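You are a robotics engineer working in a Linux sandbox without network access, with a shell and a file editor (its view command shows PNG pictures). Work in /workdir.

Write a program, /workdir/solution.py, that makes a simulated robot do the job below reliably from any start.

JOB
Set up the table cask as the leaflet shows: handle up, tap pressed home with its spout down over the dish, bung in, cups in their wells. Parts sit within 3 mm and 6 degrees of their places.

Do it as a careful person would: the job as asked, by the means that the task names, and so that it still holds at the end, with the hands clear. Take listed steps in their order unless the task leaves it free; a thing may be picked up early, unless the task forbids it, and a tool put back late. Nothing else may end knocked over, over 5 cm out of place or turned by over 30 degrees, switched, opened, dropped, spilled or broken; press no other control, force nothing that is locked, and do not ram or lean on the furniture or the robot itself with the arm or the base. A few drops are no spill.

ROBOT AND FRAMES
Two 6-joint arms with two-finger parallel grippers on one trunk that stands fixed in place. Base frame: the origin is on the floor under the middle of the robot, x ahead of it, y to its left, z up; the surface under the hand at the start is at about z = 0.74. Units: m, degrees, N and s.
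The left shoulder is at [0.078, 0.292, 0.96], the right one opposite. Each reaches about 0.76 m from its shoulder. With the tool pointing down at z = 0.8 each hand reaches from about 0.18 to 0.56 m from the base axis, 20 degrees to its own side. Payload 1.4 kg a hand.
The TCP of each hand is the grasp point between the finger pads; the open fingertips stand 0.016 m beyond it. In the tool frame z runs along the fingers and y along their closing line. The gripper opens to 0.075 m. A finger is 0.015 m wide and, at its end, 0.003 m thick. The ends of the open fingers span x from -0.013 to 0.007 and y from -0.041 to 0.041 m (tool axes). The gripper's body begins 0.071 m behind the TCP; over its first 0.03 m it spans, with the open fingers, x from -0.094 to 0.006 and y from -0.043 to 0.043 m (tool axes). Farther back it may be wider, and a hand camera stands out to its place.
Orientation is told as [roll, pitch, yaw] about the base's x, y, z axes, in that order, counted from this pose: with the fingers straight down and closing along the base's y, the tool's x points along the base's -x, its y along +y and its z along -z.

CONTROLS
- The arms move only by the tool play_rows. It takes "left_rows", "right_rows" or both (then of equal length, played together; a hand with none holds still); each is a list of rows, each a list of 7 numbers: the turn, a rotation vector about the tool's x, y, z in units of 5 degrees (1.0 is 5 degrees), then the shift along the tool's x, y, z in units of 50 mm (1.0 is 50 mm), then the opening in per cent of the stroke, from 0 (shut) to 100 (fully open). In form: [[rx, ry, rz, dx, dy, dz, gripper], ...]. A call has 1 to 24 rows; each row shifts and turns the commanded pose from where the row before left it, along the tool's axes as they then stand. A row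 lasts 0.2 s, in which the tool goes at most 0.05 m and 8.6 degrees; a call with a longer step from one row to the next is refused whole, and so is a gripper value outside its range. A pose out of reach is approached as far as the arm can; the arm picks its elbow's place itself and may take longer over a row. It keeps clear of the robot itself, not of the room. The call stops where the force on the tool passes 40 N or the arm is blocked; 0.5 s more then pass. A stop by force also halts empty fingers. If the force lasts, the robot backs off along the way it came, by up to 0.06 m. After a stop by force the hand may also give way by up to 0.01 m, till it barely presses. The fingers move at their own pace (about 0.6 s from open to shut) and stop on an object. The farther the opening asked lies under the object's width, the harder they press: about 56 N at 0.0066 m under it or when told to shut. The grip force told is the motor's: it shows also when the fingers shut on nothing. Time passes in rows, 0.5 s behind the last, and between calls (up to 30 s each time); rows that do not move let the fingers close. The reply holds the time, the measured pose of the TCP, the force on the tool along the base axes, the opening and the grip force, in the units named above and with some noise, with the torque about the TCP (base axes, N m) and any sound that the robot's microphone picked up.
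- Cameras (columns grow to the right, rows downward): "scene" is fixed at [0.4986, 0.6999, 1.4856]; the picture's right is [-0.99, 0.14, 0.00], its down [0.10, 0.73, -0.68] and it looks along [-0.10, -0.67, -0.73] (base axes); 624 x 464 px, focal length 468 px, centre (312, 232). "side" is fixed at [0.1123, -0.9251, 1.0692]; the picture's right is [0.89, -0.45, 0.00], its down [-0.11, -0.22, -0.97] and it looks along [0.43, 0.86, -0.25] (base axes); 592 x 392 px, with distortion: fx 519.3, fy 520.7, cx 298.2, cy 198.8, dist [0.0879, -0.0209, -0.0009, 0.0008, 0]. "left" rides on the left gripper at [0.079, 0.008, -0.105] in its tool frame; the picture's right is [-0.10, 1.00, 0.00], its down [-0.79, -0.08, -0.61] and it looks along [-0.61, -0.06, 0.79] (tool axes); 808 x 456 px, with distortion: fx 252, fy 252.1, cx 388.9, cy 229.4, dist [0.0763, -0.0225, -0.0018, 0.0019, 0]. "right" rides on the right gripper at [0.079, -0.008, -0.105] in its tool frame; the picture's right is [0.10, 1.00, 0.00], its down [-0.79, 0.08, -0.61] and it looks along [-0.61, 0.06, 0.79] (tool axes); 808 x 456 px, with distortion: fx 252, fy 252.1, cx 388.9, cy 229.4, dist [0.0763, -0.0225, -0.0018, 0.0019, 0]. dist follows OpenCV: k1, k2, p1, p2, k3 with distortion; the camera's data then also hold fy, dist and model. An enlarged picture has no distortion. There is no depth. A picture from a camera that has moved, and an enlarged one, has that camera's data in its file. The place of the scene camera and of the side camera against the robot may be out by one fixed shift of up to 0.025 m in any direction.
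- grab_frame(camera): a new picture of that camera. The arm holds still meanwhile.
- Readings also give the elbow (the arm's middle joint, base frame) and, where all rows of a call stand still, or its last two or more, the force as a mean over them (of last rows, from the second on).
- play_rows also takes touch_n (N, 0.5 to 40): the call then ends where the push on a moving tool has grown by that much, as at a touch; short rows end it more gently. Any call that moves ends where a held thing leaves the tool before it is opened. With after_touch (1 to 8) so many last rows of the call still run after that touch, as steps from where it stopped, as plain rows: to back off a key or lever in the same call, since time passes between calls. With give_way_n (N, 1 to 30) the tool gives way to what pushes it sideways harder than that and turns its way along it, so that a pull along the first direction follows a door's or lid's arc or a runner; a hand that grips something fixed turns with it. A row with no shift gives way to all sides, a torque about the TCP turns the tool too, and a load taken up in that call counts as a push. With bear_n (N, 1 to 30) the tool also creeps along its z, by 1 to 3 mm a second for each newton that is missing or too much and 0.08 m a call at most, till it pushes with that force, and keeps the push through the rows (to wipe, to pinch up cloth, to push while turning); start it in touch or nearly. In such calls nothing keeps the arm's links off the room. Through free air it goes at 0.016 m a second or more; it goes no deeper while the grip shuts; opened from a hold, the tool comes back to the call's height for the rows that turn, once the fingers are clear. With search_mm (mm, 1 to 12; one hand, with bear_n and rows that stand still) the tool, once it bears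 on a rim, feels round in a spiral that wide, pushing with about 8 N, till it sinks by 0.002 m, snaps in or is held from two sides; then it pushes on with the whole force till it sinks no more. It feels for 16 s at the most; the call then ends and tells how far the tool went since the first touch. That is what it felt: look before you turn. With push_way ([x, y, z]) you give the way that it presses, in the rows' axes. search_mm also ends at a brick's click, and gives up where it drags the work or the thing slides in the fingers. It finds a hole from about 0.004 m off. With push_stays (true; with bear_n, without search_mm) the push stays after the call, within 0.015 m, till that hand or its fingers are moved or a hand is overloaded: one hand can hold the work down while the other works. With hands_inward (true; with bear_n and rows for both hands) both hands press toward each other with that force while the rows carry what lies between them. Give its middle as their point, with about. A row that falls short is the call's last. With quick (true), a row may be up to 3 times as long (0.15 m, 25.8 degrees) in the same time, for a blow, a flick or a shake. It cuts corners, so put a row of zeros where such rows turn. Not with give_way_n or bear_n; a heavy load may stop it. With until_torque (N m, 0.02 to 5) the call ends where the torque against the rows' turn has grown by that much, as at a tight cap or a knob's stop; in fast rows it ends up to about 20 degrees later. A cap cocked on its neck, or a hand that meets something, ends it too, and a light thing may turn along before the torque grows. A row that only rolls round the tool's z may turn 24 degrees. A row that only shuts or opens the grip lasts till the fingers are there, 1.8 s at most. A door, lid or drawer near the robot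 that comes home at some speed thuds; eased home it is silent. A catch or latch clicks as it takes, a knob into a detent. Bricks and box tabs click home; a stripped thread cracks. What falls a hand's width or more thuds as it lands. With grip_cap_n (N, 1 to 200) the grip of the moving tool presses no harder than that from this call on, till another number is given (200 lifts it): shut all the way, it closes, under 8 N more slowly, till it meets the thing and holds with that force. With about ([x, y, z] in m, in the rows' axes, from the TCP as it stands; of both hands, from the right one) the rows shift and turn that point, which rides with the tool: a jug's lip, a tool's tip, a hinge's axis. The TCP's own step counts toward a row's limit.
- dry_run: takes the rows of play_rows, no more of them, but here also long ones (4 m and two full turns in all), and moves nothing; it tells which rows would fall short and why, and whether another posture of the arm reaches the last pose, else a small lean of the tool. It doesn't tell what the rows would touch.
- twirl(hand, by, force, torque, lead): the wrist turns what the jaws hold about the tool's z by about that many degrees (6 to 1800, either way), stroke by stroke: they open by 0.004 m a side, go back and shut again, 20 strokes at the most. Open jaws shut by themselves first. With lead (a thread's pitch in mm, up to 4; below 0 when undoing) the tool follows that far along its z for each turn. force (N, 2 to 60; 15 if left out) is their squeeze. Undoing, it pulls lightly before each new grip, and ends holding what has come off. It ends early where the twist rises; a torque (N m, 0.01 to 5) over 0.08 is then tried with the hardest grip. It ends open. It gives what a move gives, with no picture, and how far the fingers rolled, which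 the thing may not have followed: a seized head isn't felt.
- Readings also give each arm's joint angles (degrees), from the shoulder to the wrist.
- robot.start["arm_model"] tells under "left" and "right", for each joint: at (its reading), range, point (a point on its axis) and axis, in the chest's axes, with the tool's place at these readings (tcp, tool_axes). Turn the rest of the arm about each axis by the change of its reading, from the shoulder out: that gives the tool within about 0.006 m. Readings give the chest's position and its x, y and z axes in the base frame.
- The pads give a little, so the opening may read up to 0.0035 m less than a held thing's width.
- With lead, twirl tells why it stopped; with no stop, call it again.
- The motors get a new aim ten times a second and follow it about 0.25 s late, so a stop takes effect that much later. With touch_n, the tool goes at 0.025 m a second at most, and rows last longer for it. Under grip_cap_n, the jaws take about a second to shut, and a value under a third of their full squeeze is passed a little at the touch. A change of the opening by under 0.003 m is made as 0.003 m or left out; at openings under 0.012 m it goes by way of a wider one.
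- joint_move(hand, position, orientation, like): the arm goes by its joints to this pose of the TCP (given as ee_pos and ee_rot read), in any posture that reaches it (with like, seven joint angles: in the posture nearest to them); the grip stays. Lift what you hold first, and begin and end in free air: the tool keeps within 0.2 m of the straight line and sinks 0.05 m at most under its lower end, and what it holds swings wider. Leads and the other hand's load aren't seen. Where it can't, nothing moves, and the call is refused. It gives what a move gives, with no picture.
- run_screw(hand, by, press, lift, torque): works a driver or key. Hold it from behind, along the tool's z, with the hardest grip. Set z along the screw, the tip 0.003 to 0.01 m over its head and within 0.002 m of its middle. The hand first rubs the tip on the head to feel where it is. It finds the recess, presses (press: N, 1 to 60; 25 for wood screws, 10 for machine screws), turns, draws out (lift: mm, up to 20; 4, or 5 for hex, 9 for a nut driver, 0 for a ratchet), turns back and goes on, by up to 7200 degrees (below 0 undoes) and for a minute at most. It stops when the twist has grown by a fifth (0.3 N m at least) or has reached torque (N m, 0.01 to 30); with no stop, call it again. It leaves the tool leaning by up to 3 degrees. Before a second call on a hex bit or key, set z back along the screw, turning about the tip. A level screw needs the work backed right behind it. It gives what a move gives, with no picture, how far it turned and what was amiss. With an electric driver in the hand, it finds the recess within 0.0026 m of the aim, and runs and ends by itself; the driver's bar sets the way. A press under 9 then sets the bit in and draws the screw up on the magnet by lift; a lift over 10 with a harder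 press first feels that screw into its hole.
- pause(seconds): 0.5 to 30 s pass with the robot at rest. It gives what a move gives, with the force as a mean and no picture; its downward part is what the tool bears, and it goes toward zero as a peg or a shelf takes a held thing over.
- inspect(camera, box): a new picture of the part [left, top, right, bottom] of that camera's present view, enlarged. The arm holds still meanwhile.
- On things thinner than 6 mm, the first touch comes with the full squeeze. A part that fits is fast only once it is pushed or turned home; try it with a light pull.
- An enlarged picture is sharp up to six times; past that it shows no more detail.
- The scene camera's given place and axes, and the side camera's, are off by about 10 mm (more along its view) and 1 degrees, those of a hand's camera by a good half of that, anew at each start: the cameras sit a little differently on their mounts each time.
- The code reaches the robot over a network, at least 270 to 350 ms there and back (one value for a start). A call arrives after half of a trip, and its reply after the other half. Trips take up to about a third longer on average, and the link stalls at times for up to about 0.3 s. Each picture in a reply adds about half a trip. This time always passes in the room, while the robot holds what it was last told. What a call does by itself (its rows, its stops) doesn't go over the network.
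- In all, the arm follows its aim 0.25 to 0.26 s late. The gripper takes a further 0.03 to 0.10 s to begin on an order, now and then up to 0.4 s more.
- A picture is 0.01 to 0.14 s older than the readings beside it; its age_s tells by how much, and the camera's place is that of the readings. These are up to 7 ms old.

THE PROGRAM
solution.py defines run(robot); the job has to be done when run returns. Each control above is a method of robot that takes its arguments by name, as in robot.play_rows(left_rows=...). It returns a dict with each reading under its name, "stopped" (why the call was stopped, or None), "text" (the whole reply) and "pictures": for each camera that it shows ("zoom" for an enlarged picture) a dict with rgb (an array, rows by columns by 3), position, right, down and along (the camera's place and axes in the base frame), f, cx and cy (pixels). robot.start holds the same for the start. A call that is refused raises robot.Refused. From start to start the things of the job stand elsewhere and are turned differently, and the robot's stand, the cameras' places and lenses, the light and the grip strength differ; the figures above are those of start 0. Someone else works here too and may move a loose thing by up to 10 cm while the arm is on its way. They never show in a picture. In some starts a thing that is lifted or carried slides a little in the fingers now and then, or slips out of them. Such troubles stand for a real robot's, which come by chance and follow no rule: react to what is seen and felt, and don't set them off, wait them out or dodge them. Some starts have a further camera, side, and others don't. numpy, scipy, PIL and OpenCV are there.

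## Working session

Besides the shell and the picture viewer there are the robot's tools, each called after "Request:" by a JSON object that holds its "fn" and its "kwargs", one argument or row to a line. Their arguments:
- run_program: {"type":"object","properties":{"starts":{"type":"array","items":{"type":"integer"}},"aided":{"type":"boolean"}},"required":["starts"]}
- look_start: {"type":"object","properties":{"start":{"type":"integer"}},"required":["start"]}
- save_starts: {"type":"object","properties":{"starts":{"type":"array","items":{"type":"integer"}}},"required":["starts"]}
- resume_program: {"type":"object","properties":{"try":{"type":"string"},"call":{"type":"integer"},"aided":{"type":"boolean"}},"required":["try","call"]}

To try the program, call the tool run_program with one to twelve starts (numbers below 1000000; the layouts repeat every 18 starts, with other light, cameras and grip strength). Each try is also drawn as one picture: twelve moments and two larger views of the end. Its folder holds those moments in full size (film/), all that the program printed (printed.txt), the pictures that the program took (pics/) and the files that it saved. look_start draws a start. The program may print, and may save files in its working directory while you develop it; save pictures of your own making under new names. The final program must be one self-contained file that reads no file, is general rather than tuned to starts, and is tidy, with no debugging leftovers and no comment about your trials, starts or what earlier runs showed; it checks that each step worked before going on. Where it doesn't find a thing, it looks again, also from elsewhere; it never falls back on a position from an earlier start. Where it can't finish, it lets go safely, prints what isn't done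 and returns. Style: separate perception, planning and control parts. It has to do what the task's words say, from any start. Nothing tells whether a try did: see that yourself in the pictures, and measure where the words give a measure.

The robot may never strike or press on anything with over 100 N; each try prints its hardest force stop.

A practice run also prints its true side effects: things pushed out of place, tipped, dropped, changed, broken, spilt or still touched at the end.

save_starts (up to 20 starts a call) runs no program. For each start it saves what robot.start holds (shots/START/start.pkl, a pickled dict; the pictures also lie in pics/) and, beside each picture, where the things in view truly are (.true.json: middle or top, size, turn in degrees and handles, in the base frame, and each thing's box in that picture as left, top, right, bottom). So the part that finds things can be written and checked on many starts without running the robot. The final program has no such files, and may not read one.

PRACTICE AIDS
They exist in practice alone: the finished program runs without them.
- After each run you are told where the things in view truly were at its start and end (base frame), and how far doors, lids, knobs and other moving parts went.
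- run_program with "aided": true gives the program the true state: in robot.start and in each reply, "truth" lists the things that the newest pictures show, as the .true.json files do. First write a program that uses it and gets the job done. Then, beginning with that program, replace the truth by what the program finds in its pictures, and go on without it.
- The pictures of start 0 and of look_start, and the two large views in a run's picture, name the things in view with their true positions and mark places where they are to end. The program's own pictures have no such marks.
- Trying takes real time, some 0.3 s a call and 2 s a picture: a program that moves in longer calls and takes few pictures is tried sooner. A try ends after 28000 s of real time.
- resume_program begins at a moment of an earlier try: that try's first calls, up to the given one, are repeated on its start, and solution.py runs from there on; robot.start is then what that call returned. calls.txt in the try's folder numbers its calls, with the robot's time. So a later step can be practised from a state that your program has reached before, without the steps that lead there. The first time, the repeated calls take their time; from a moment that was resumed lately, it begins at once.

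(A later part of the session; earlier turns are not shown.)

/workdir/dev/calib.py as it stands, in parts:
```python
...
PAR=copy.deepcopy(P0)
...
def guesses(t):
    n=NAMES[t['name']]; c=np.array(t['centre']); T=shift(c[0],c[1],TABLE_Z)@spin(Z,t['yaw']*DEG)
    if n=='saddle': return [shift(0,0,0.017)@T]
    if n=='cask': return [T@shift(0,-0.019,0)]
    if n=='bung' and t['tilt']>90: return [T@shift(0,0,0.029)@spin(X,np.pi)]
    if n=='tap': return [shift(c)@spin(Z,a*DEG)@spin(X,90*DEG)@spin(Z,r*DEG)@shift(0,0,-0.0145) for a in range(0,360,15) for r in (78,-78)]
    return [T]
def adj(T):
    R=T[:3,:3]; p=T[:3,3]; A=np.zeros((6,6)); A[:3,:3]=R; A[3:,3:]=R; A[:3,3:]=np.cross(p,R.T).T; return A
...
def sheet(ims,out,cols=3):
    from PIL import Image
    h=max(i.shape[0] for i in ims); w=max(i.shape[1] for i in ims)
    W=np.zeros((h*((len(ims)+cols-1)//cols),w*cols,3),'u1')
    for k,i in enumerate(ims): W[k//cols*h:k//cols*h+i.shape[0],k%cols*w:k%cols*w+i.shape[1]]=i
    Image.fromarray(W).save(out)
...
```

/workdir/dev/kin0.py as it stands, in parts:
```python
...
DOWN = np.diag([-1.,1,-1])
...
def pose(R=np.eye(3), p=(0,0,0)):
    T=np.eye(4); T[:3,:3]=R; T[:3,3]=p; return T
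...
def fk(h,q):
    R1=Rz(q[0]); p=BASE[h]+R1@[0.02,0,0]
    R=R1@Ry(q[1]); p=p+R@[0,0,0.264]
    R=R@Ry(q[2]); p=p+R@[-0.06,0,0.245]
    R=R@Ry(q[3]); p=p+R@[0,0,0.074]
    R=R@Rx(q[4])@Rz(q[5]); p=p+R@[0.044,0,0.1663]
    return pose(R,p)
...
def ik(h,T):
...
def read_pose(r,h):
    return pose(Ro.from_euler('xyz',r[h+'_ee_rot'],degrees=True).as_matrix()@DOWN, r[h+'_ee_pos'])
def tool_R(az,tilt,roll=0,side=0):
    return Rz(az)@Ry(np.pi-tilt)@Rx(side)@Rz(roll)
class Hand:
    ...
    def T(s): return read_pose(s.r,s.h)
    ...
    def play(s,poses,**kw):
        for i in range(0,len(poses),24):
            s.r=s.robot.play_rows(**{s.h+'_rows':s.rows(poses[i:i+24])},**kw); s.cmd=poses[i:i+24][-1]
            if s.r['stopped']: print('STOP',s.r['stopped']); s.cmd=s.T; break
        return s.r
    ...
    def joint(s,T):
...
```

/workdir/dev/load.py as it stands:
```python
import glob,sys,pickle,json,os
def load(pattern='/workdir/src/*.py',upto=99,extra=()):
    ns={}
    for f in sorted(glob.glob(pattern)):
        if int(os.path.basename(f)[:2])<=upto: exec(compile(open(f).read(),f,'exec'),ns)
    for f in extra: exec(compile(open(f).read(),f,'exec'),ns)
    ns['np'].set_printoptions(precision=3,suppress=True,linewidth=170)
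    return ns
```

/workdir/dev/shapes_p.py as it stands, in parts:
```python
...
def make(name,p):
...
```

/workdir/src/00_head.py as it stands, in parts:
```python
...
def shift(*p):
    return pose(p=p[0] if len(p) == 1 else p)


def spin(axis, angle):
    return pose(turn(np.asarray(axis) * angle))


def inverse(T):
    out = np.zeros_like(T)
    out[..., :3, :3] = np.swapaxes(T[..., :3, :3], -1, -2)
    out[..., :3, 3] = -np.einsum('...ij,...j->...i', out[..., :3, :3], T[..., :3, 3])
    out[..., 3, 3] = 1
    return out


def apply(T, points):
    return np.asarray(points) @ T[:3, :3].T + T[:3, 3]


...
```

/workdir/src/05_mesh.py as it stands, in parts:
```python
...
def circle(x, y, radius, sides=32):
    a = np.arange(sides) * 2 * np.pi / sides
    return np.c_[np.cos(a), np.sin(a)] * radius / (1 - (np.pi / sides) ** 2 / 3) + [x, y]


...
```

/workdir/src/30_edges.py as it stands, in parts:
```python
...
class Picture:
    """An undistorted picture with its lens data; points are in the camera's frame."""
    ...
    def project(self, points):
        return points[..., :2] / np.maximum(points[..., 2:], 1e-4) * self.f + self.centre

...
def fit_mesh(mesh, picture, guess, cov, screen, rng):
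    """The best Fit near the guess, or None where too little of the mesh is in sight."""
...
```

View /tmp/m.png

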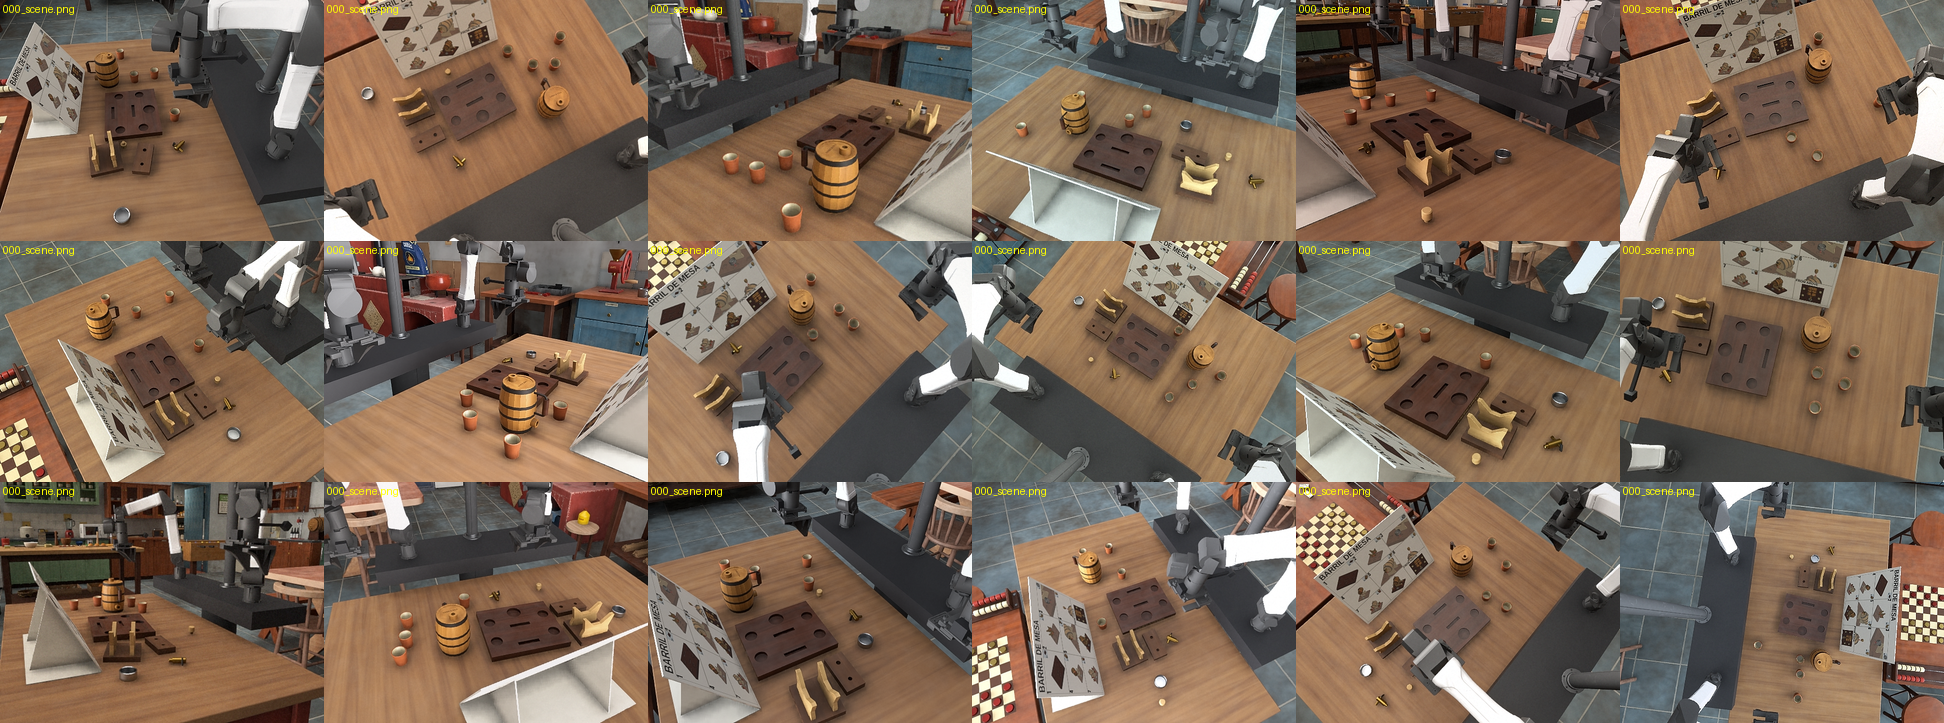

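```bash
cd /workdir && grep -rl -i "leaflet\|sheet\|guide" runs/*/*.txt runs/*/pics/*.json 2>/dev/null | head; ls runs/006_start12 runs/007_start1; python - <<'E'
import pickle,glob
for f in glob.glob('/workdir/runs/007*/kin.pkl'):
    st,out=pickle.load(open(f,'rb')); print({t['name'] for t in st['truth']})
E
cat > /tmp/t4.py <<'E'
exec(open('/workdir/dev/calib.py').read().split("def init")[0])
def undist(p):
    if 'dist' not in p: return p
    K=np.array([[p['f'],0,p['cx']],[0,p.get('fy',p['f']),p['cy']],[0,0,1]]); K2=K.copy(); K2[1,1]=p['f']
    return dict(p,rgb=cv2.undistort(p['rgb'],K,np.array(p['dist']),None,K2))
ims=[]
for s,cam in ((17,'scene'),(12,'scene'),(6,'scene'),(0,'scene'),(0,'side'),(9,'scene')):
    st=pickle.load(open(f'/workdir/shots/{s}/start.pkl','rb')); pic=Picture(undist(st['pictures'][cam])); C=inverse(pic.told)
    im=np.ascontiguousarray(cv2.resize(pic.rgb,(624,int(624*pic.size[1]/pic.size[0])))); k=624/pic.size[0]
    def line(a,b,c): u=pic.project(apply(C,np.array([a,b])))*k; cv2.line(im,tuple(u[0].astype(int)),tuple(u[1].astype(int)),c,1,cv2.LINE_AA)
    for x in (0.1,0.2,0.7,0.8,0.9): line((x,-.6,.74),(x,.6,.74),(0,255,0))
    for y in (-.6,-.3,0,.3,.6): line((.1,y,.74),(.9,y,.74),(0,255,0))
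    for x in (-.05,0.15): line((x,-.42,.893),(x,.42,.893),(255,0,255))
    for y in (-.42,.42): line((-.05,y,.893),(.15,y,.893),(255,0,255)); line((.15,y,.893),(.15,y,.84),(255,0,255))
    line((0,0,.89),(0,0,1.5),(255,255,0))
    ims.append(im)
sheet(ims,'/tmp/a.png')
E
python /tmp/t4.py
```

```text
runs/006_start12:
calls.txt
film
film.png
pics
printed.txt
solution.py

runs/007_start1:
calls.txt
film
film.png
kin.pkl
pics
printed.txt
solution.py
{'cask plinth', 'cask saddle', 'tap block', 'brass tap', 'drip dish', 'table cask', 'tasting cup', 'wooden bung'}
{'cask plinth', 'cask saddle', 'tap block', 'brass tap', 'drip dish', 'table cask', 'tasting cup', 'wooden bung', 'saddle rack'}
{'cask plinth', 'cask saddle', 'tap block', 'brass tap', 'drip dish', 'table cask', 'tasting cup', 'wooden bung'}
{'cask plinth', 'cask saddle', 'tap block', 'brass tap', 'drip dish', 'table cask', 'tasting cup', 'wooden bung', 'saddle rack'}
```

View /tmp/a.png

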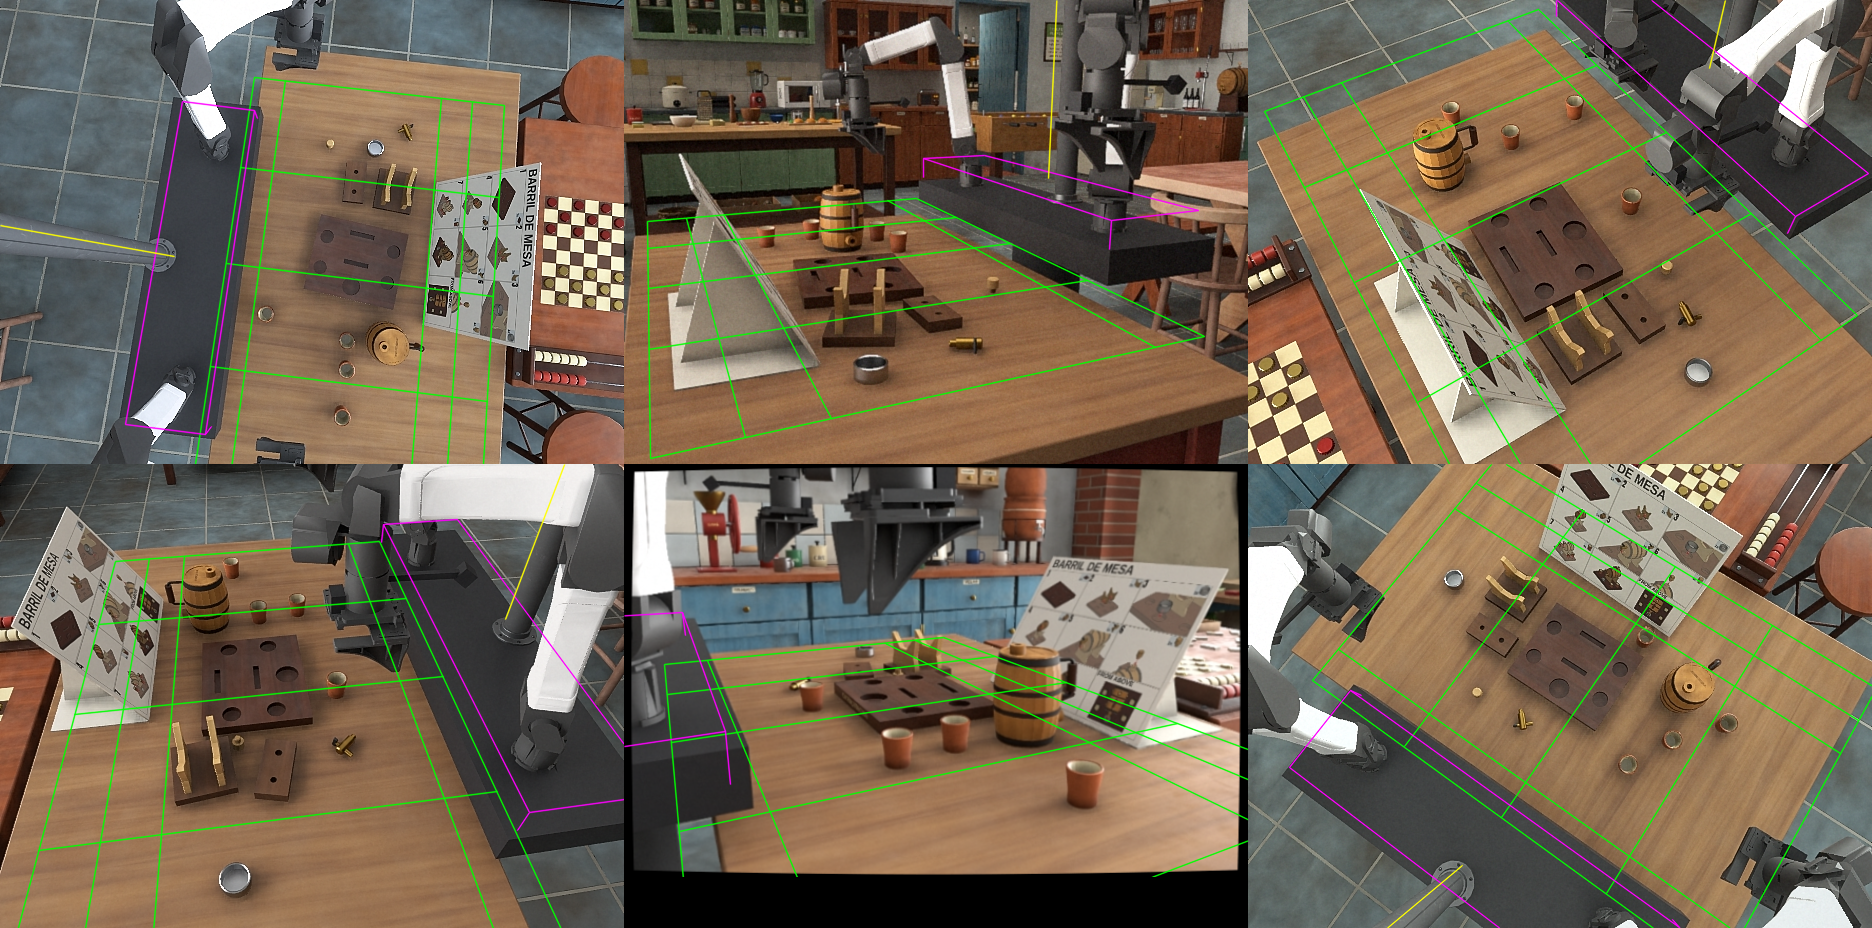

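```bash
cd /workdir && cat > dev/roomfit.py <<'E'
exec(open('/workdir/dev/calib.py').read().split("def init")[0])
from scipy.optimize import least_squares
M=make('plinth',PAR['plinth'])
def scene(s,cam='scene'):
    st=pickle.load(open(f'/workdir/shots/{s}/start.pkl','rb')); pic=Picture(st['pictures'][cam])
    t=[t for t in json.load(open(f'/workdir/shots/{s}/pics/000_{cam}.true.json'))['things'] if t['name']=='cask plinth'][0]; P=guesses(t)[0]
    G=inverse(pic.told)@P; A=adj(inverse(G)); cov=A@np.diag([.015**2]*3+[(0.7*DEG)**2]*3)@A.T
    f=fit_mesh(M,pic,G,cov,None,rng); return pic,f.T@inverse(P),st
obs={17:[((437,182),(0,1,0)),((422,325),(0,-1,0)),((541,163),(1,1,0)),((528,349),(1,-1,0))],
     12:[((194,365),(0,1,0)),((57,155),(1,1,0))],
     6:[((315,410),(0,1,0)),((114,190),(1,-1,0)),((228,401),(1,1,0))],
     0:[((150,259),(0,1,0)),((67,44),(1,-1,0))],
     9:[((292,93),(0,1,0)),((420,172),(0,-1,0)),((503,71),(1,-1,0))]}
S={s:scene(s) for s in obs}
def res(x):
    W,D,H=x[:3]; out=[]
    for k,(s,o) in enumerate(obs.items()):
        px,py,yaw=x[3+3*k:6+3*k]; pic,C,_=S[s]; T=C@shift(px,py,0.74)@spin(Z,yaw)
        for u,(a,b,_) in o: out+=list(pic.project(apply(T,[a*D,b*W/2,a*H]))*624/pic.size[0]-u)
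        out.append(yaw*10)
    return out
r=least_squares(res,[.42,.17,.25]+[.7,.1,0]*5); print(r.x.round(3),np.round(r.fun,1))
obs2={17:[((173,97),(-1,1,1)),((262,110),(1,1,1)),((217,437),(1,-1,1))],12:[((293,180),(1,-1,1)),((486,250),(1,1,1)),((486,285),(1,1,0)),((592,240),(-1,1,1))],0:[((500,372),(1,1,1)),((498,393),(1,1,0))],6:[((541,240),(1,1,1))]}
def res2(x):
    out=[]
    for s,o in obs2.items():
        pic,C,_=S[s]
        for u,(a,b,c) in o: out+=list(pic.project(apply(C,[x[0] if a>0 else x[1],b*x[2],x[3] if c else x[4]]))*624/pic.size[0]-u)
    return out
r=least_squares(res2,[.16,-.05,.45,.85,.8]); print(r.x.round(3),np.round(r.fun,1))
E
python dev/roomfit.py
```

```text
[ 0.404  0.149  0.292  0.681  0.096 -0.039  0.639  0.242 -0.209  0.712  0.286 -0.005  0.709 -0.152 -0.021  0.698  0.099 -0.039] [-3.6  3.7 -3.4 -2.9  2.7 -0.8  2.5  0.2 -0.4 -6.3 -0.3  5.6  9.4 -2.1  5.7  6.3 -2.2  1.7 -2.5 -6.5 -0.1  1.4  4.  -1.5 -7.6 -0.2  1.8 -1.   1.2  5.  -2.2 -3.1 -0.4]
[ 0.167 -0.085  0.436  0.851  0.802] [ -1.7   1.3  -0.8  -2.5  -0.    3.6   0.5   3.1  -4.5   5.5  -6.4  -2.4  -1.1   2.5   3.5   7.1  -4.5   0.7   7.2 -15.6]
```

```bash
cd /workdir
cat > dev/e5.py <<'E'
import pickle
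def run(robot):
    h='left'; A=Hand(robot,h); out=[]
    def rec(tag,z=None): out.append((tag,A.cmd,{k:v for k,v in A.r.items() if k not in('pictures','truth')},z))
    T=pose(tool_R(-0.4,0.45,0),[0.46,0.14,0.92])
    e=Ro.from_matrix(T[:3,:3]@DOWN).as_euler('xyz',degrees=True)
    A.r=robot.joint_move(hand=h,position=T[:3,3].tolist(),orientation=e.tolist()); A.cmd=T; rec('jm'); print(A.r['text'])
    for s in (0.5,0.5,0.5,1,2,5,10,30): A.r=robot.pause(seconds=s); rec('creep')
    q=ik(h,T)
    ramp=np.r_[np.arange(0,3.01,.2),np.arange(2.8,-3.01,-.2),np.arange(-2.8,1.01,.2)]
    sg=np.array([1,1,-1,-1,1,1])
    for a in ramp: A.play([fk(h,q+sg*a*D)]); rec('ramp')
    ramp=np.r_[np.arange(1,2.01,.1),np.arange(1.9,-0.51,-.1),np.arange(-.4,2.01,.1)]
    for a in ramp:
        A.play([fk(h,q+(sg+np.array([a-1,0,0,0,0,0]))*D)]); rec('j1',robot.inspect(camera=h,box=[130,40,680,350])['pictures']['zoom'])
    for a in (5,-5,0.5,4,2,3,1):
        A.play([fk(h,q+sg*a*D)]*1 if abs(a)<0 else [fk(h,ik(h,A.cmd)+(q+sg*a*D-ik(h,A.cmd))*k/3) for k in (1,2,3)]); rec('step'); A.r=robot.pause(seconds=0.5); rec('step'); A.r=robot.pause(seconds=1.5); rec('step')
    # push on the table with shut fingers
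    A.grip=0
    for tilt in (0.0,0.6):
        T=pose(tool_R(0,tilt,0),[0.30+0.1*tilt,0.40,0.9]); A.joint(T); T=T.copy(); T[2,3]=0.785; A.line(T); rec('pre')
        for k in range(16):
            T=T.copy(); T[2,3]-=0.004; A.play([T]); A.r=robot.pause(seconds=0.7); rec('push')
        T=T.copy(); T[2,3]=0.9; A.line(T)
    pickle.dump((robot.start,out),open('kin.pkl','wb'))
E
cat dev/kin0.py dev/e5.py > solution.py
```

```text
(no output)
```

Request:
{"fn": "run_program", "kwargs": {
  "starts": [13],
  "aided": true
}}

```text
start 13: the program ran to its end; ended at 378 s after 288 calls; force stops 4, the hardest at 54 N; side effects: none; picture: runs/008_start13/film.png
truly, at the start (base frame, m): cask plinth middle [0.503, 0.014, 0.752], turned -94.0 degrees; cask saddle middle [0.545, 0.23, 0.789], turned -90.0 degrees; cask saddle middle [0.605, 0.23, 0.789], turned -90.0 degrees; table cask middle [0.486, -0.217, 0.816], turned 95.0 degrees; wooden bung middle [0.301, 0.183, 0.754], turned -6.0 degrees; drip dish middle [0.532, 0.389, 0.751], turned -158.0 degrees; tasting cup middle [0.358, -0.349, 0.763], turned -92.0 degrees; tasting cup middle [0.452, -0.359, 0.763], turned 91.0 degrees; tasting cup middle [0.517, -0.383, 0.763], turned 2.0 degrees; tasting cup middle [0.312, -0.133, 0.763], turned -166.0 degrees; brass tap middle [0.302, -0.005, 0.749], turned -85.0 degrees; tap block middle [0.45, 0.23, 0.75], turned -90.0 degrees; saddle rack middle [0.575, 0.23, 0.748], turned -90.0 degrees
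truly, at the end (base frame, m): cask plinth middle [0.503, 0.014, 0.752], turned -94.0 degrees; cask saddle middle [0.545, 0.23, 0.789], turned -90.0 degrees; cask saddle middle [0.605, 0.23, 0.789], turned -90.0 degrees; table cask middle [0.486, -0.217, 0.816], turned 95.0 degrees; wooden bung middle [0.301, 0.183, 0.754], turned -6.0 degrees; drip dish middle [0.532, 0.389, 0.751], turned -158.0 degrees; tasting cup middle [0.358, -0.349, 0.763], turned -92.0 degrees; tasting cup middle [0.452, -0.359, 0.763], turned 91.0 degrees; tasting cup middle [0.517, -0.383, 0.763], turned 2.0 degrees; tasting cup middle [0.312, -0.133, 0.763], turned -166.0 degrees; brass tap middle [0.302, -0.005, 0.749], turned -85.0 degrees; tap block middle [0.45, 0.23, 0.75], turned -90.0 degrees; saddle rack middle [0.575, 0.23, 0.748], turned -90.0 degrees
t: 1.1
left_ee_pos: [0.4441, 0.1434, 0.9198]
left_ee_rot: [-1.5, -21.6, -17.7]
left_contact_force: [3.4, 0.4, 1.5]
left_wrist_torque: [-0.07, 0.11, 0.02]
left_grip_width: 0.075
left_gripper_force: 0.1
left_joint angles: [21.8, 21.9, 0.0, 92.3, 44.1, 90.0, 3.8]
left_elbow: [0.1701, 0.2561, 1.205]
right_ee_pos: [0.2475, -0.482, 0.9595]
right_ee_rot: [0.2, 0.8, -0.4]
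right_contact_force: [0.5, 0.7, -0.6]
right_wrist_torque: [0.0, -0.02, 0.01]
right_grip_width: 0.075
right_gripper_force: 0.0
right_joint angles: [-38.1, 5.8, 0.0, 103.3, 71.7, 90.3, -37.7]
right_elbow: [0.0971, -0.3292, 1.223]
chest position: [-0.0, 0.0001, 0.96]
chest axes: [[1.0, 0.0, 0.0], [0.0, 1.0, -0.0001], [0.0, 0.0001, 1.0]]
STOP stopped in row 1 (left hand): the force on the tool passed its limit at 47 N (the readings are from after the stop); the commanded pose is now the measured one
STOP stopped in row 1 (left hand): the force on the tool passed its limit at 53 N (the readings are from after the stop); the commanded pose is now the measured one
STOP stopped in row 1 (left hand): the force on the tool passed its limit at 50 N (the readings are from after the stop); the commanded pose is now the measured one
STOP stopped in row 1 (left hand): the force on the tool passed its limit at 54 N (the readings are from after the stop); the commanded pose is now the measured one
```

```bash
cd /workdir && cat > /tmp/t5.py <<'E'
exec(open('/workdir/dev/calib.py').read().split("def init")[0])
K={}; exec(open('/workdir/dev/kin0.py').read(),K)
st,out=pickle.load(open('/workdir/runs/008_start13/kin.pkl','rb')); h='left'
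def qq(r): return K['ik'](h,K['read_pose'](r,h))
q0=K['ik'](h,out[0][1]); np.set_printoptions(precision=2)
for tag,cmd,r,z in out:
    if tag in('jm','creep','step'): print(tag,r['t'],(K['ik'](h,cmd)-q0)[0].round(3)/DEG,(qq(r)-K['ik'](h,cmd))/DEG,np.array(r['left_ee_pos'])*1000)
for tag,cmd,r,z in out:
    if tag in('push',):
        q=K['canon'](h,r['left_joint angles']); print('%.0f'%(cmd[2,3]*1000),(q-K['ik'](h,cmd))/DEG,np.array(r['left_ee_pos'])*1000,r.get('left_mean force'),r['left_wrist_torque'])
from PIL import Image
im=np.full((700,1600,3),255,'u1')
R=[((K['ik'](h,c)-q0)/DEG,(qq(r)-q0)/DEG) for t,c,r,z in out if t=='ramp']
for j in range(6):
    ox,oy=(j%3)*400+200,(j//3)*350+175
    cv2.line(im,(ox-165,oy+165),(ox+165,oy-165),(200,200,200))
    for c,q in R: cv2.circle(im,(int(ox+55*c[j]),int(oy-55*q[j])),2,(0,0,200),-1)
M=make('plinth',PAR['plinth']); P=guesses([t for t in st['truth'] if t['name']=='cask plinth'][0])[0]; G=None; rows=[]
for tag,cmd,r,z in out:
    if tag!='j1': continue
    pic=Picture(z)
    if G is None: G=inverse(pic.told)@P
    A=adj(inverse(G)); cov=A@np.diag([.012**2]*3+[(2.5*DEG)**2]*3)@A.T
    if not rows: G=fit_mesh(M,pic,G,cov,None,rng).T
    G=Fit(M,pic,G,cov,None,np.zeros(6)).T; C=P@inverse(G); tip=apply(C,[0,0,0.3]); tt=apply(pic.told,[0,0,0.3])
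    rows.append(((K['ik'](h,cmd)-q0)[0]/DEG,np.arctan2(tt[1]-.3,tt[0]-.06)/DEG,np.arctan2(tip[1]-.3,tip[0]-.06)/DEG))
rows=np.array(rows); rows-=rows.mean(0)
for c,m,t in rows: cv2.circle(im,(int(1400+130*c),int(175-130*m)),2,(0,0,200),-1); cv2.circle(im,(int(1400+130*m),int(525-130*t)),2,(200,0,0),-1)
Image.fromarray(im).save('/tmp/a.png')
E
python /tmp/t5.py
```

```text
jm 1.1 0.0 [-0.07  0.06 -0.97  5.04 -0.53 -4.88] [444.1 143.4 919.8]
creep 2.6 0.0 [ 0.05  0.04 -0.77  0.81 -0.55 -0.51] [461.  141.3 923. ]
creep 4.0 0.0 [ 0.05  0.02 -0.72  0.78 -0.55 -0.52] [460.9 141.3 922.9]
creep 5.4 0.0 [ 0.04  0.01 -0.66  0.73 -0.55 -0.52] [460.8 141.3 922.7]
creep 7.2 0.0 [ 0.03 -0.03 -0.58  0.69 -0.56 -0.53] [460.6 141.3 922.6]
creep 10.1 0.0 [ 0.06  0.03 -0.61  0.77 -0.54 -0.5 ] [460.5 141.6 922.3]
creep 16.1 0.0 [ 0.06 -0.03 -0.45  0.65 -0.54 -0.5 ] [460.2 141.7 921.9]
creep 26.9 0.0 [ 0.02 -0.03 -0.33  0.64 -0.52 -0.44] [459.6 141.6 921.3]
creep 57.9 0.0 [ 0.03  0.02 -0.2   0.65 -0.52 -0.44] [458.9 141.9 920.2]
step 238.6 4.984732817638162 [-0.62 -1.45  1.68  1.19 -1.39 -1.06] [496.9 155.1 917.2]
step 240.0 4.984732817638162 [-0.59 -1.45  1.59  0.75 -0.72 -0.71] [498.6 153.1 918.4]
step 242.4 4.984732817638162 [-0.55 -1.43  1.56  0.66 -0.64 -0.6 ] [499.1 153.1 918.5]
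step 244.0 -4.984732817638162 [-0.04  1.4  -0.89 -1.92  1.56  1.18] [420.  125.7 920. ]
step 245.6 -4.984732817638162 [-0.16  1.33 -0.51 -1.12  0.34  0.21] [416.2 129.8 918. ]
step 248.0 -4.984732817638162 [-0.17  1.29 -0.44 -1.15  0.33  0.19] [416.  129.8 917.9]
step 249.5 0.5156620156177408 [-0.38 -1.06  1.33  1.1  -1.01 -1.12] [454.9 144.1 918.8]
step 250.9 0.5156620156177408 [-0.34 -0.95  1.12  0.92 -0.48 -0.64] [456.2 142.6 919.4]
step 253.2 0.5156620156177408 [-0.32 -0.88  0.98  0.99 -0.47 -0.62] [456.6 142.6 919.6]
step 254.7 4.010704565915763 [-0.48 -1.32  1.68  1.   -1.03 -0.86] [487.9 152.1 917. ]
step 256.1 4.010704565915763 [-0.44 -1.24  1.48  0.84 -0.64 -0.57] [489.2 151.1 917.7]
step 258.5 4.010704565915763 [-0.41 -1.27  1.5   0.76 -0.62 -0.55] [489.5 151.2 918. ]
step 260.1 2.0053522829578814 [ 0.6   0.66 -0.52 -1.11  0.64  0.85] [487.1 145.5 918.4]
step 261.5 2.0053522829578814 [ 0.53  0.58 -0.34 -1.12  0.55  0.71] [486.2 145.4 918. ]
step 263.9 2.0053522829578814 [ 0.5   0.61 -0.38 -1.02  0.53  0.68] [485.9 145.3 917.8]
step 265.4 2.9793805346802804 [-0.2  -0.34  0.64 -0.09 -0.42 -0.23] [486.8 147.4 917.4]
step 266.8 2.9793805346802804 [-0.19 -0.3   0.56 -0.05 -0.42 -0.22] [487.  147.4 917.5]
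step 269.2 2.9793805346802804 [-0.19 -0.34  0.63 -0.17 -0.41 -0.23] [487.2 147.3 917.6]
step 270.7 0.9740282517223996 [ 0.47  1.64 -1.19 -1.09  0.78  0.8 ] [479.1 140.7 915.3]
step 272.0 0.9740282517223996 [ 0.44  1.51 -1.01 -0.95  0.51  0.69] [478.  141.6 915.1]
step 274.4 0.9740282517223996 [ 0.41  1.45 -0.93 -0.98  0.5   0.67] [477.7 141.5 915.1]
781 [-0.2  -1.29 -0.57  0.76  0.4  -0.4 ] [304.9 399.1 788.1] [0.39, -0.57, 2.13] [-0.04, 0.04, 0.0]
777 [-0.2  -1.17 -0.59  0.76  0.4  -0.4 ] [305.  399.6 783.8] [0.47, -0.08, 2.34] [-0.04, 0.04, 0.05]
773 [-0.1  -0.96 -0.39  0.45  0.4  -0.3 ] [304.4 399.3 778.2] [0.67, -0.48, 2.23] [-0.02, 0.02, 0.02]
769 [-0.1  -0.96 -0.39  0.54  0.4  -0.4 ] [304.7 399.5 774.6] [0.33, -0.59, 2.13] [-0.04, 0.03, 0.02]
765 [-0.1  -1.07 -0.56  0.63  0.4  -0.3 ] [305.2 399.6 771.2] [0.41, -0.19, 1.95] [-0.05, 0.06, 0.04]
761 [-0.2  -0.99 -0.52  0.42  0.4  -0.4 ] [305.7 399.7 766.7] [0.35, -0.12, 2.32] [-0.07, 0.01, 0.05]
757 [-0.2  -0.92 -0.57  0.49  0.4  -0.4 ] [305.8 399.7 762.3] [0.41, 0.05, 2.24] [-0.04, 0.01, 0.04]
753 [-0.1  -0.66 -0.6   0.47  0.4  -0.3 ] [305.7 400.  757.4] [0.41, -0.09, 2.19] [-0.06, 0.03, 0.06]
749 [-0.1  -0.91 -0.72  0.64  0.4  -0.3 ] [306.3 400.1 754.7] [0.55, -0.15, 4.02] [-0.09, 0.01, -0.01]
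745 [-0.2  -1.67 -0.82  1.5   0.4  -0.4 ] [306.4 399.9 754.3] [0.32, -0.05, 7.13] [-0.04, -0.05, 0.01]
741 [-0.2  -2.34 -0.91  2.26  0.4  -0.4 ] [306.4 400.  754. ] [0.46, -0.45, 10.77] [-0.03, -0.02, 0.0]
737 [-0.3  -3.02 -0.99  3.01  0.4  -0.4 ] [306.6 399.7 753.7] [-1.9, -0.7, 14.48] [-0.05, -0.07, 0.03]
733 [-0.2  -3.71 -1.04  3.75  0.3  -0.4 ] [306.5 399.9 753.3] [-1.57, -0.86, 18.5] [-0.06, -0.09, 0.03]
729 [-0.2  -4.4  -1.09  4.59  0.3  -0.3 ] [306.6 400.3 752.8] [-2.48, -1.6, 21.8] [-0.08, -0.13, 0.01]
725 [-0.1  -4.9  -1.41  5.72  0.3  -0.3 ] [306.6 400.7 752.5] [-2.36, -2.1, 25.51] [-0.05, -0.19, 0.02]
721 [-0.1  -5.51 -1.73  6.84  0.3  -0.3 ] [306.5 400.7 752.3] [-2.15, -2.05, 28.7] [-0.04, -0.18, -0.01]
781 [-0.32 -0.78 -0.67  0.96 -0.43  0.4 ] [363.7 401.2 785.9] [0.38, -0.25, 2.59] [0.03, 0.1, 0.02]
777 [-0.32 -0.77 -0.67  0.95 -0.33  0.4 ] [363.9 401.2 782.2] [0.89, -0.57, 2.63] [0.01, 0.1, 0.01]
773 [-0.22 -0.68 -0.86  1.05 -0.33  0.3 ] [363.9 401.6 778. ] [0.28, -0.19, 2.71] [0.02, 0.05, 0.02]
769 [-0.22 -0.7  -0.63  0.84 -0.33  0.4 ] [363.7 401.7 773.9] [0.82, -0.58, 2.69] [0.01, 0.07, 0.01]
765 [-0.22 -0.74 -0.68  0.93 -0.33  0.3 ] [363.9 401.7 769.9] [0.63, -0.14, 2.53] [-0.01, 0.07, -0.01]
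761 [-0.22 -0.8  -0.71  1.12 -0.33  0.3 ] [363.9 401.7 766. ] [0.82, 0.01, 2.43] [-0.02, 0.09, 0.01]
757 [-0.12 -0.97 -0.82  1.3  -0.33  0.4 ] [363.9 402.1 762.4] [0.62, -0.51, 2.55] [-0.02, 0.07, 0.02]
753 [ 0.08 -1.35 -0.71  1.57 -0.03  0.4 ] [363.7 402.2 759.7] [-0.24, -1.04, 5.83] [0.0, 0.13, 0.02]
749 [ 0.08 -2.24 -0.69  2.44  0.07  0.4 ] [363.7 402.1 759.3] [-4.52, -1.23, 14.2] [0.0, 0.19, -0.01]
745 [ 0.28 -3.14 -0.74  3.3   0.47  0.4 ] [364.  401.9 758.5] [-7.7, -1.5, 21.86] [-0.01, 0.26, -0.02]
741 [ 0.28 -4.06 -0.68  4.25  0.77  0.3 ] [364.  401.1 758.2] [-10.73, -1.91, 27.82] [-0.07, 0.28, -0.09]
737 [ 0.38 -4.68 -0.6   4.99  0.87  0.2 ] [362.8 400.7 755.8] [-13.87, -1.74, 34.06] [-0.12, 0.35, -0.08]
760 [ 0.04  0.09 -0.   -0.43 -0.51  0.13] [364.4 399.9 759.6] [-2.32, -0.75, 5.35] [-0.07, 0.04, 0.01]
760 [ 0.02 -0.12  0.01  0.13 -0.05  0.  ] [364.5 400.1 760.2] [-0.8, -0.02, 2.8] [0.01, 0.0, -0.01]
760 [ 0.   -0.11  0.04  0.07  0.06  0.09] [364.5 399.9 760.3] [0.3, 0.4, 0.93] [0.0, 0.0, 0.01]
760 [ 0.   -0.16  0.01  0.16 -0.03  0.07] [364.3 400.  760.3] [-0.29, 0.25, 0.38] [0.03, -0.04, -0.01]
```

View /tmp/a.png

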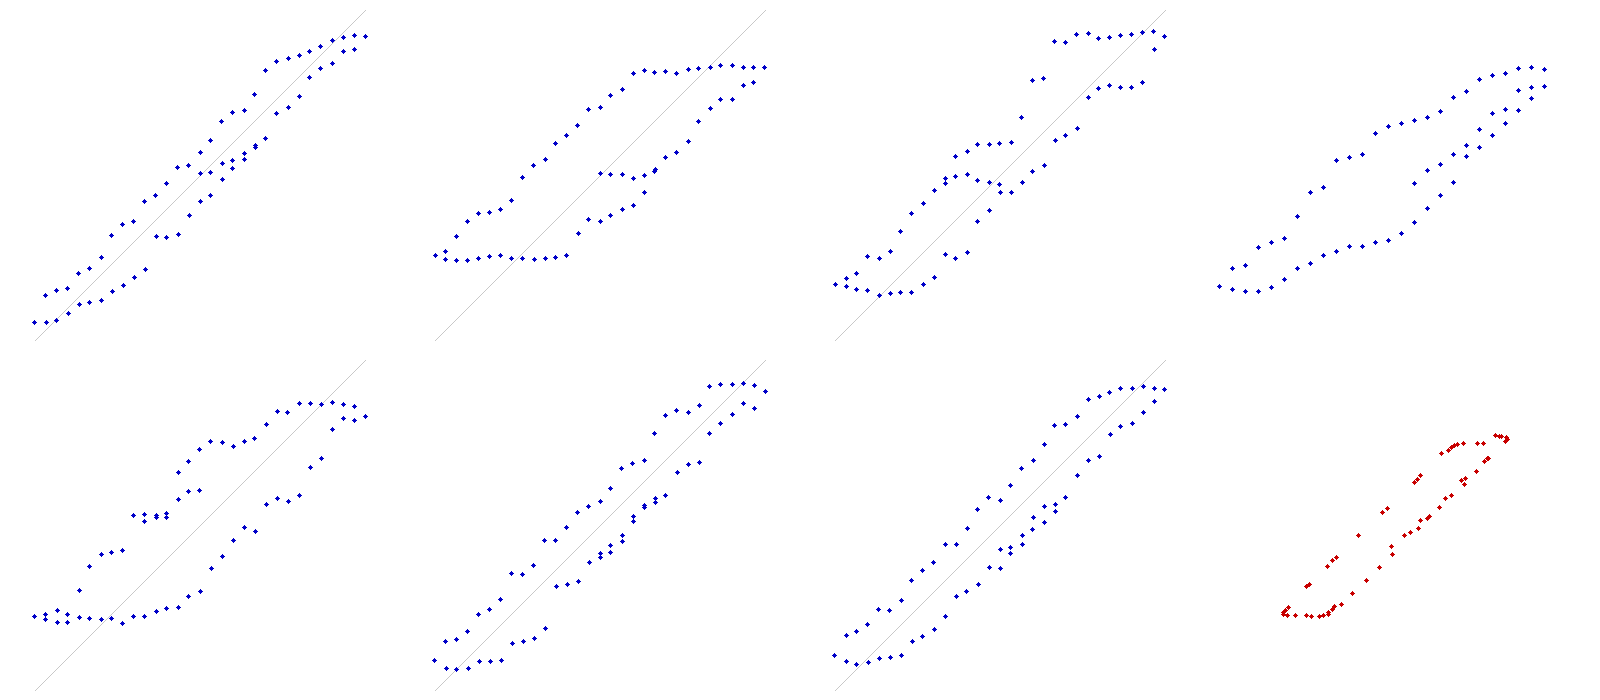

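```bash
cd /workdir
cat > dev/e6.py <<'E'
import pickle
def run(robot):
    h='left'; A=Hand(robot,h); out=[]
    def rec(tag,z=None): out.append((tag,A.cmd,{k:v for k,v in A.r.items() if k not in('pictures','truth')},z))
    T=pose(tool_R(-0.4,0.3,0),[0.48,0.14,0.92])
    e=Ro.from_matrix(T[:3,:3]@DOWN).as_euler('xyz',degrees=True)
    A.r=robot.joint_move(hand=h,position=T[:3,3].tolist(),orientation=e.tolist()); A.cmd=T; A.r=robot.pause(seconds=1); rec('jm')
    q=ik(h,T); sg=np.array([1,1,-1,-1,1,1])
    def go(a,n=1): q0=ik(h,A.cmd); A.play([fk(h,q0+(q+sg*a*D-q0)*k/n) for k in range(1,n+1)])
    for rep,st in enumerate((.25,.25,1.0,1.0)):
        go(-4,3)
        for a in np.r_[np.arange(-4,4.01,st),np.arange(4-st,-4.01,-st)]: go(a); rec(f'ramp{rep}')
    rng=np.random.default_rng(0)
    for amp in (1.5,3):
      for per in (1,2):
        for k in range(8):
            a=rng.uniform(-2,2); go(a,2); n=20//per
            seq=np.repeat([a+amp*(-1)**i*(1-i/n) for i in range(n)],per)
            q0=ik(h,A.cmd)
            if amp>2: seq=np.r_[a+(seq[0]-a)*.5,seq]
            try: A.play([fk(h,q+sg*(a+(s-a)*np.array([.4,1,1,1,.7,.7]))*D) for s in np.r_[seq,a]])
            except robot.Refused as x: print(x); continue
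            A.r=robot.pause(seconds=0.5); rec(f'dith{amp}_{per}')
    pickle.dump((robot.start,out),open('kin.pkl','wb'))
E
cat dev/kin0.py dev/e6.py > solution.py
```

```text
(no output)
```

Request:
{"fn": "run_program", "kwargs": {
  "starts": [9],
  "aided": true
}}

```text
start 9: the program ran to its end; ended at 443 s after 266 calls; force stops 0; side effects: none; picture: runs/009_start9/film.png
truly, at the start (base frame, m): cask plinth middle [0.5, 0.06, 0.752], turned -90.0 degrees; cask saddle middle [0.547, 0.296, 0.789], turned -91.0 degrees; cask saddle middle [0.607, 0.296, 0.789], turned -91.0 degrees; table cask middle [0.599, -0.197, 0.816], turned -107.0 degrees; wooden bung middle [0.307, 0.221, 0.754], turned -87.0 degrees; drip dish middle [0.517, 0.45, 0.751], turned 42.0 degrees; tasting cup middle [0.576, -0.32, 0.763], turned -95.0 degrees; tasting cup middle [0.363, -0.176, 0.763], turned 69.0 degrees; tasting cup middle [0.47, -0.232, 0.763], turned -17.0 degrees; tasting cup middle [0.652, -0.046, 0.763], turned 74.0 degrees; brass tap middle [0.315, 0.094, 0.749], turned -45.0 degrees; tap block middle [0.45, 0.28, 0.75], turned -90.0 degrees; saddle rack middle [0.577, 0.296, 0.748], turned -91.0 degrees
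truly, at the end (base frame, m): cask plinth middle [0.5, 0.06, 0.752], turned -90.0 degrees; cask saddle middle [0.547, 0.296, 0.789], turned -91.0 degrees; cask saddle middle [0.607, 0.296, 0.789], turned -91.0 degrees; table cask middle [0.599, -0.197, 0.816], turned -107.0 degrees; wooden bung middle [0.307, 0.221, 0.754], turned -87.0 degrees; drip dish middle [0.517, 0.45, 0.751], turned 42.0 degrees; tasting cup middle [0.576, -0.32, 0.763], turned -95.0 degrees; tasting cup middle [0.363, -0.176, 0.763], turned 69.0 degrees; tasting cup middle [0.47, -0.232, 0.763], turned -17.0 degrees; tasting cup middle [0.652, -0.046, 0.763], turned 74.0 degrees; brass tap middle [0.315, 0.094, 0.749], turned -45.0 degrees; tap block middle [0.45, 0.28, 0.75], turned -90.0 degrees; saddle rack middle [0.577, 0.296, 0.748], turned -91.0 degrees; leaflet middle [0.805, 0.109, 0.873], turned -93.0 degrees
```

```bash
cd /workdir && cat > /tmp/t6.py <<'E'
import pickle,cv2
exec(open('/workdir/dev/kin0.py').read())
st,out=pickle.load(open('/workdir/runs/009_start9/kin.pkl','rb')); h='left'
def qq(r): return ik(h,read_pose(r,h))
q0=ik(h,out[0][1]); np.set_printoptions(precision=2)
for tag in sorted({o[0] for o in out if o[0][0]=='d'}):
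    E=np.array([(qq(r)-ik(h,c))/D for t,c,r,z in out if t==tag]); P=np.array([(r['left_ee_pos']-c[:3,3])*1000 for t,c,r,z in out if t==tag]); print(tag,E.mean(0),E.std(0),P.mean(0),P.std(0))
from PIL import Image
im=np.full((700,1500,3),255,'u1')
for rep,col in enumerate([(255,0,0),(0,0,255),(0,160,0),(0,0,0)]):
  R=[((ik(h,c)-q0)/D,(qq(r)-q0)/D) for t,c,r,z in out if t==f'ramp{rep}']
  for j in range(6):
    ox,oy=(j%3)*500+250,(j//3)*350+175
    cv2.line(im,(ox-240,oy),(ox+240,oy),(200,200,200))
    P=np.array([(ox+65*q[j],oy-80*(c[j]-q[j])) for c,q in R]).astype(np.int32)
    if rep<2: cv2.polylines(im,[P],False,col,1,cv2.LINE_AA)
    for p in P: cv2.circle(im,tuple(map(int,p)),2+(rep>1)*2,col,-1)
Image.fromarray(im).save('/tmp/a.png')
E
python /tmp/t6.py
```

```text
dith1.5_1 [ 0.06  0.27  0.2  -0.11 -0.03  0.15] [0.17 0.62 0.22 0.21 0.19 0.2 ] [-0.34  0.77 -2.89] [1.56 0.59 3.56]
dith1.5_2 [-0.02  0.46 -0.13  0.09 -0.05  0.02] [0.05 0.23 0.19 0.14 0.09 0.03] [-0.12  0.08 -2.88] [0.61 0.46 2.12]
dith3_1 [ 0.1   0.78  0.08 -0.1   0.1   0.15] [0.1  0.17 0.23 0.14 0.07 0.07] [-0.25  0.77 -6.13] [0.7  0.68 1.23]
dith3_2 [ 0.02  0.4  -0.3   0.25 -0.02  0.07] [0.09 0.24 0.38 0.18 0.11 0.13] [ 0.07  0.24 -1.68] [1.1  0.6  1.37]
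```

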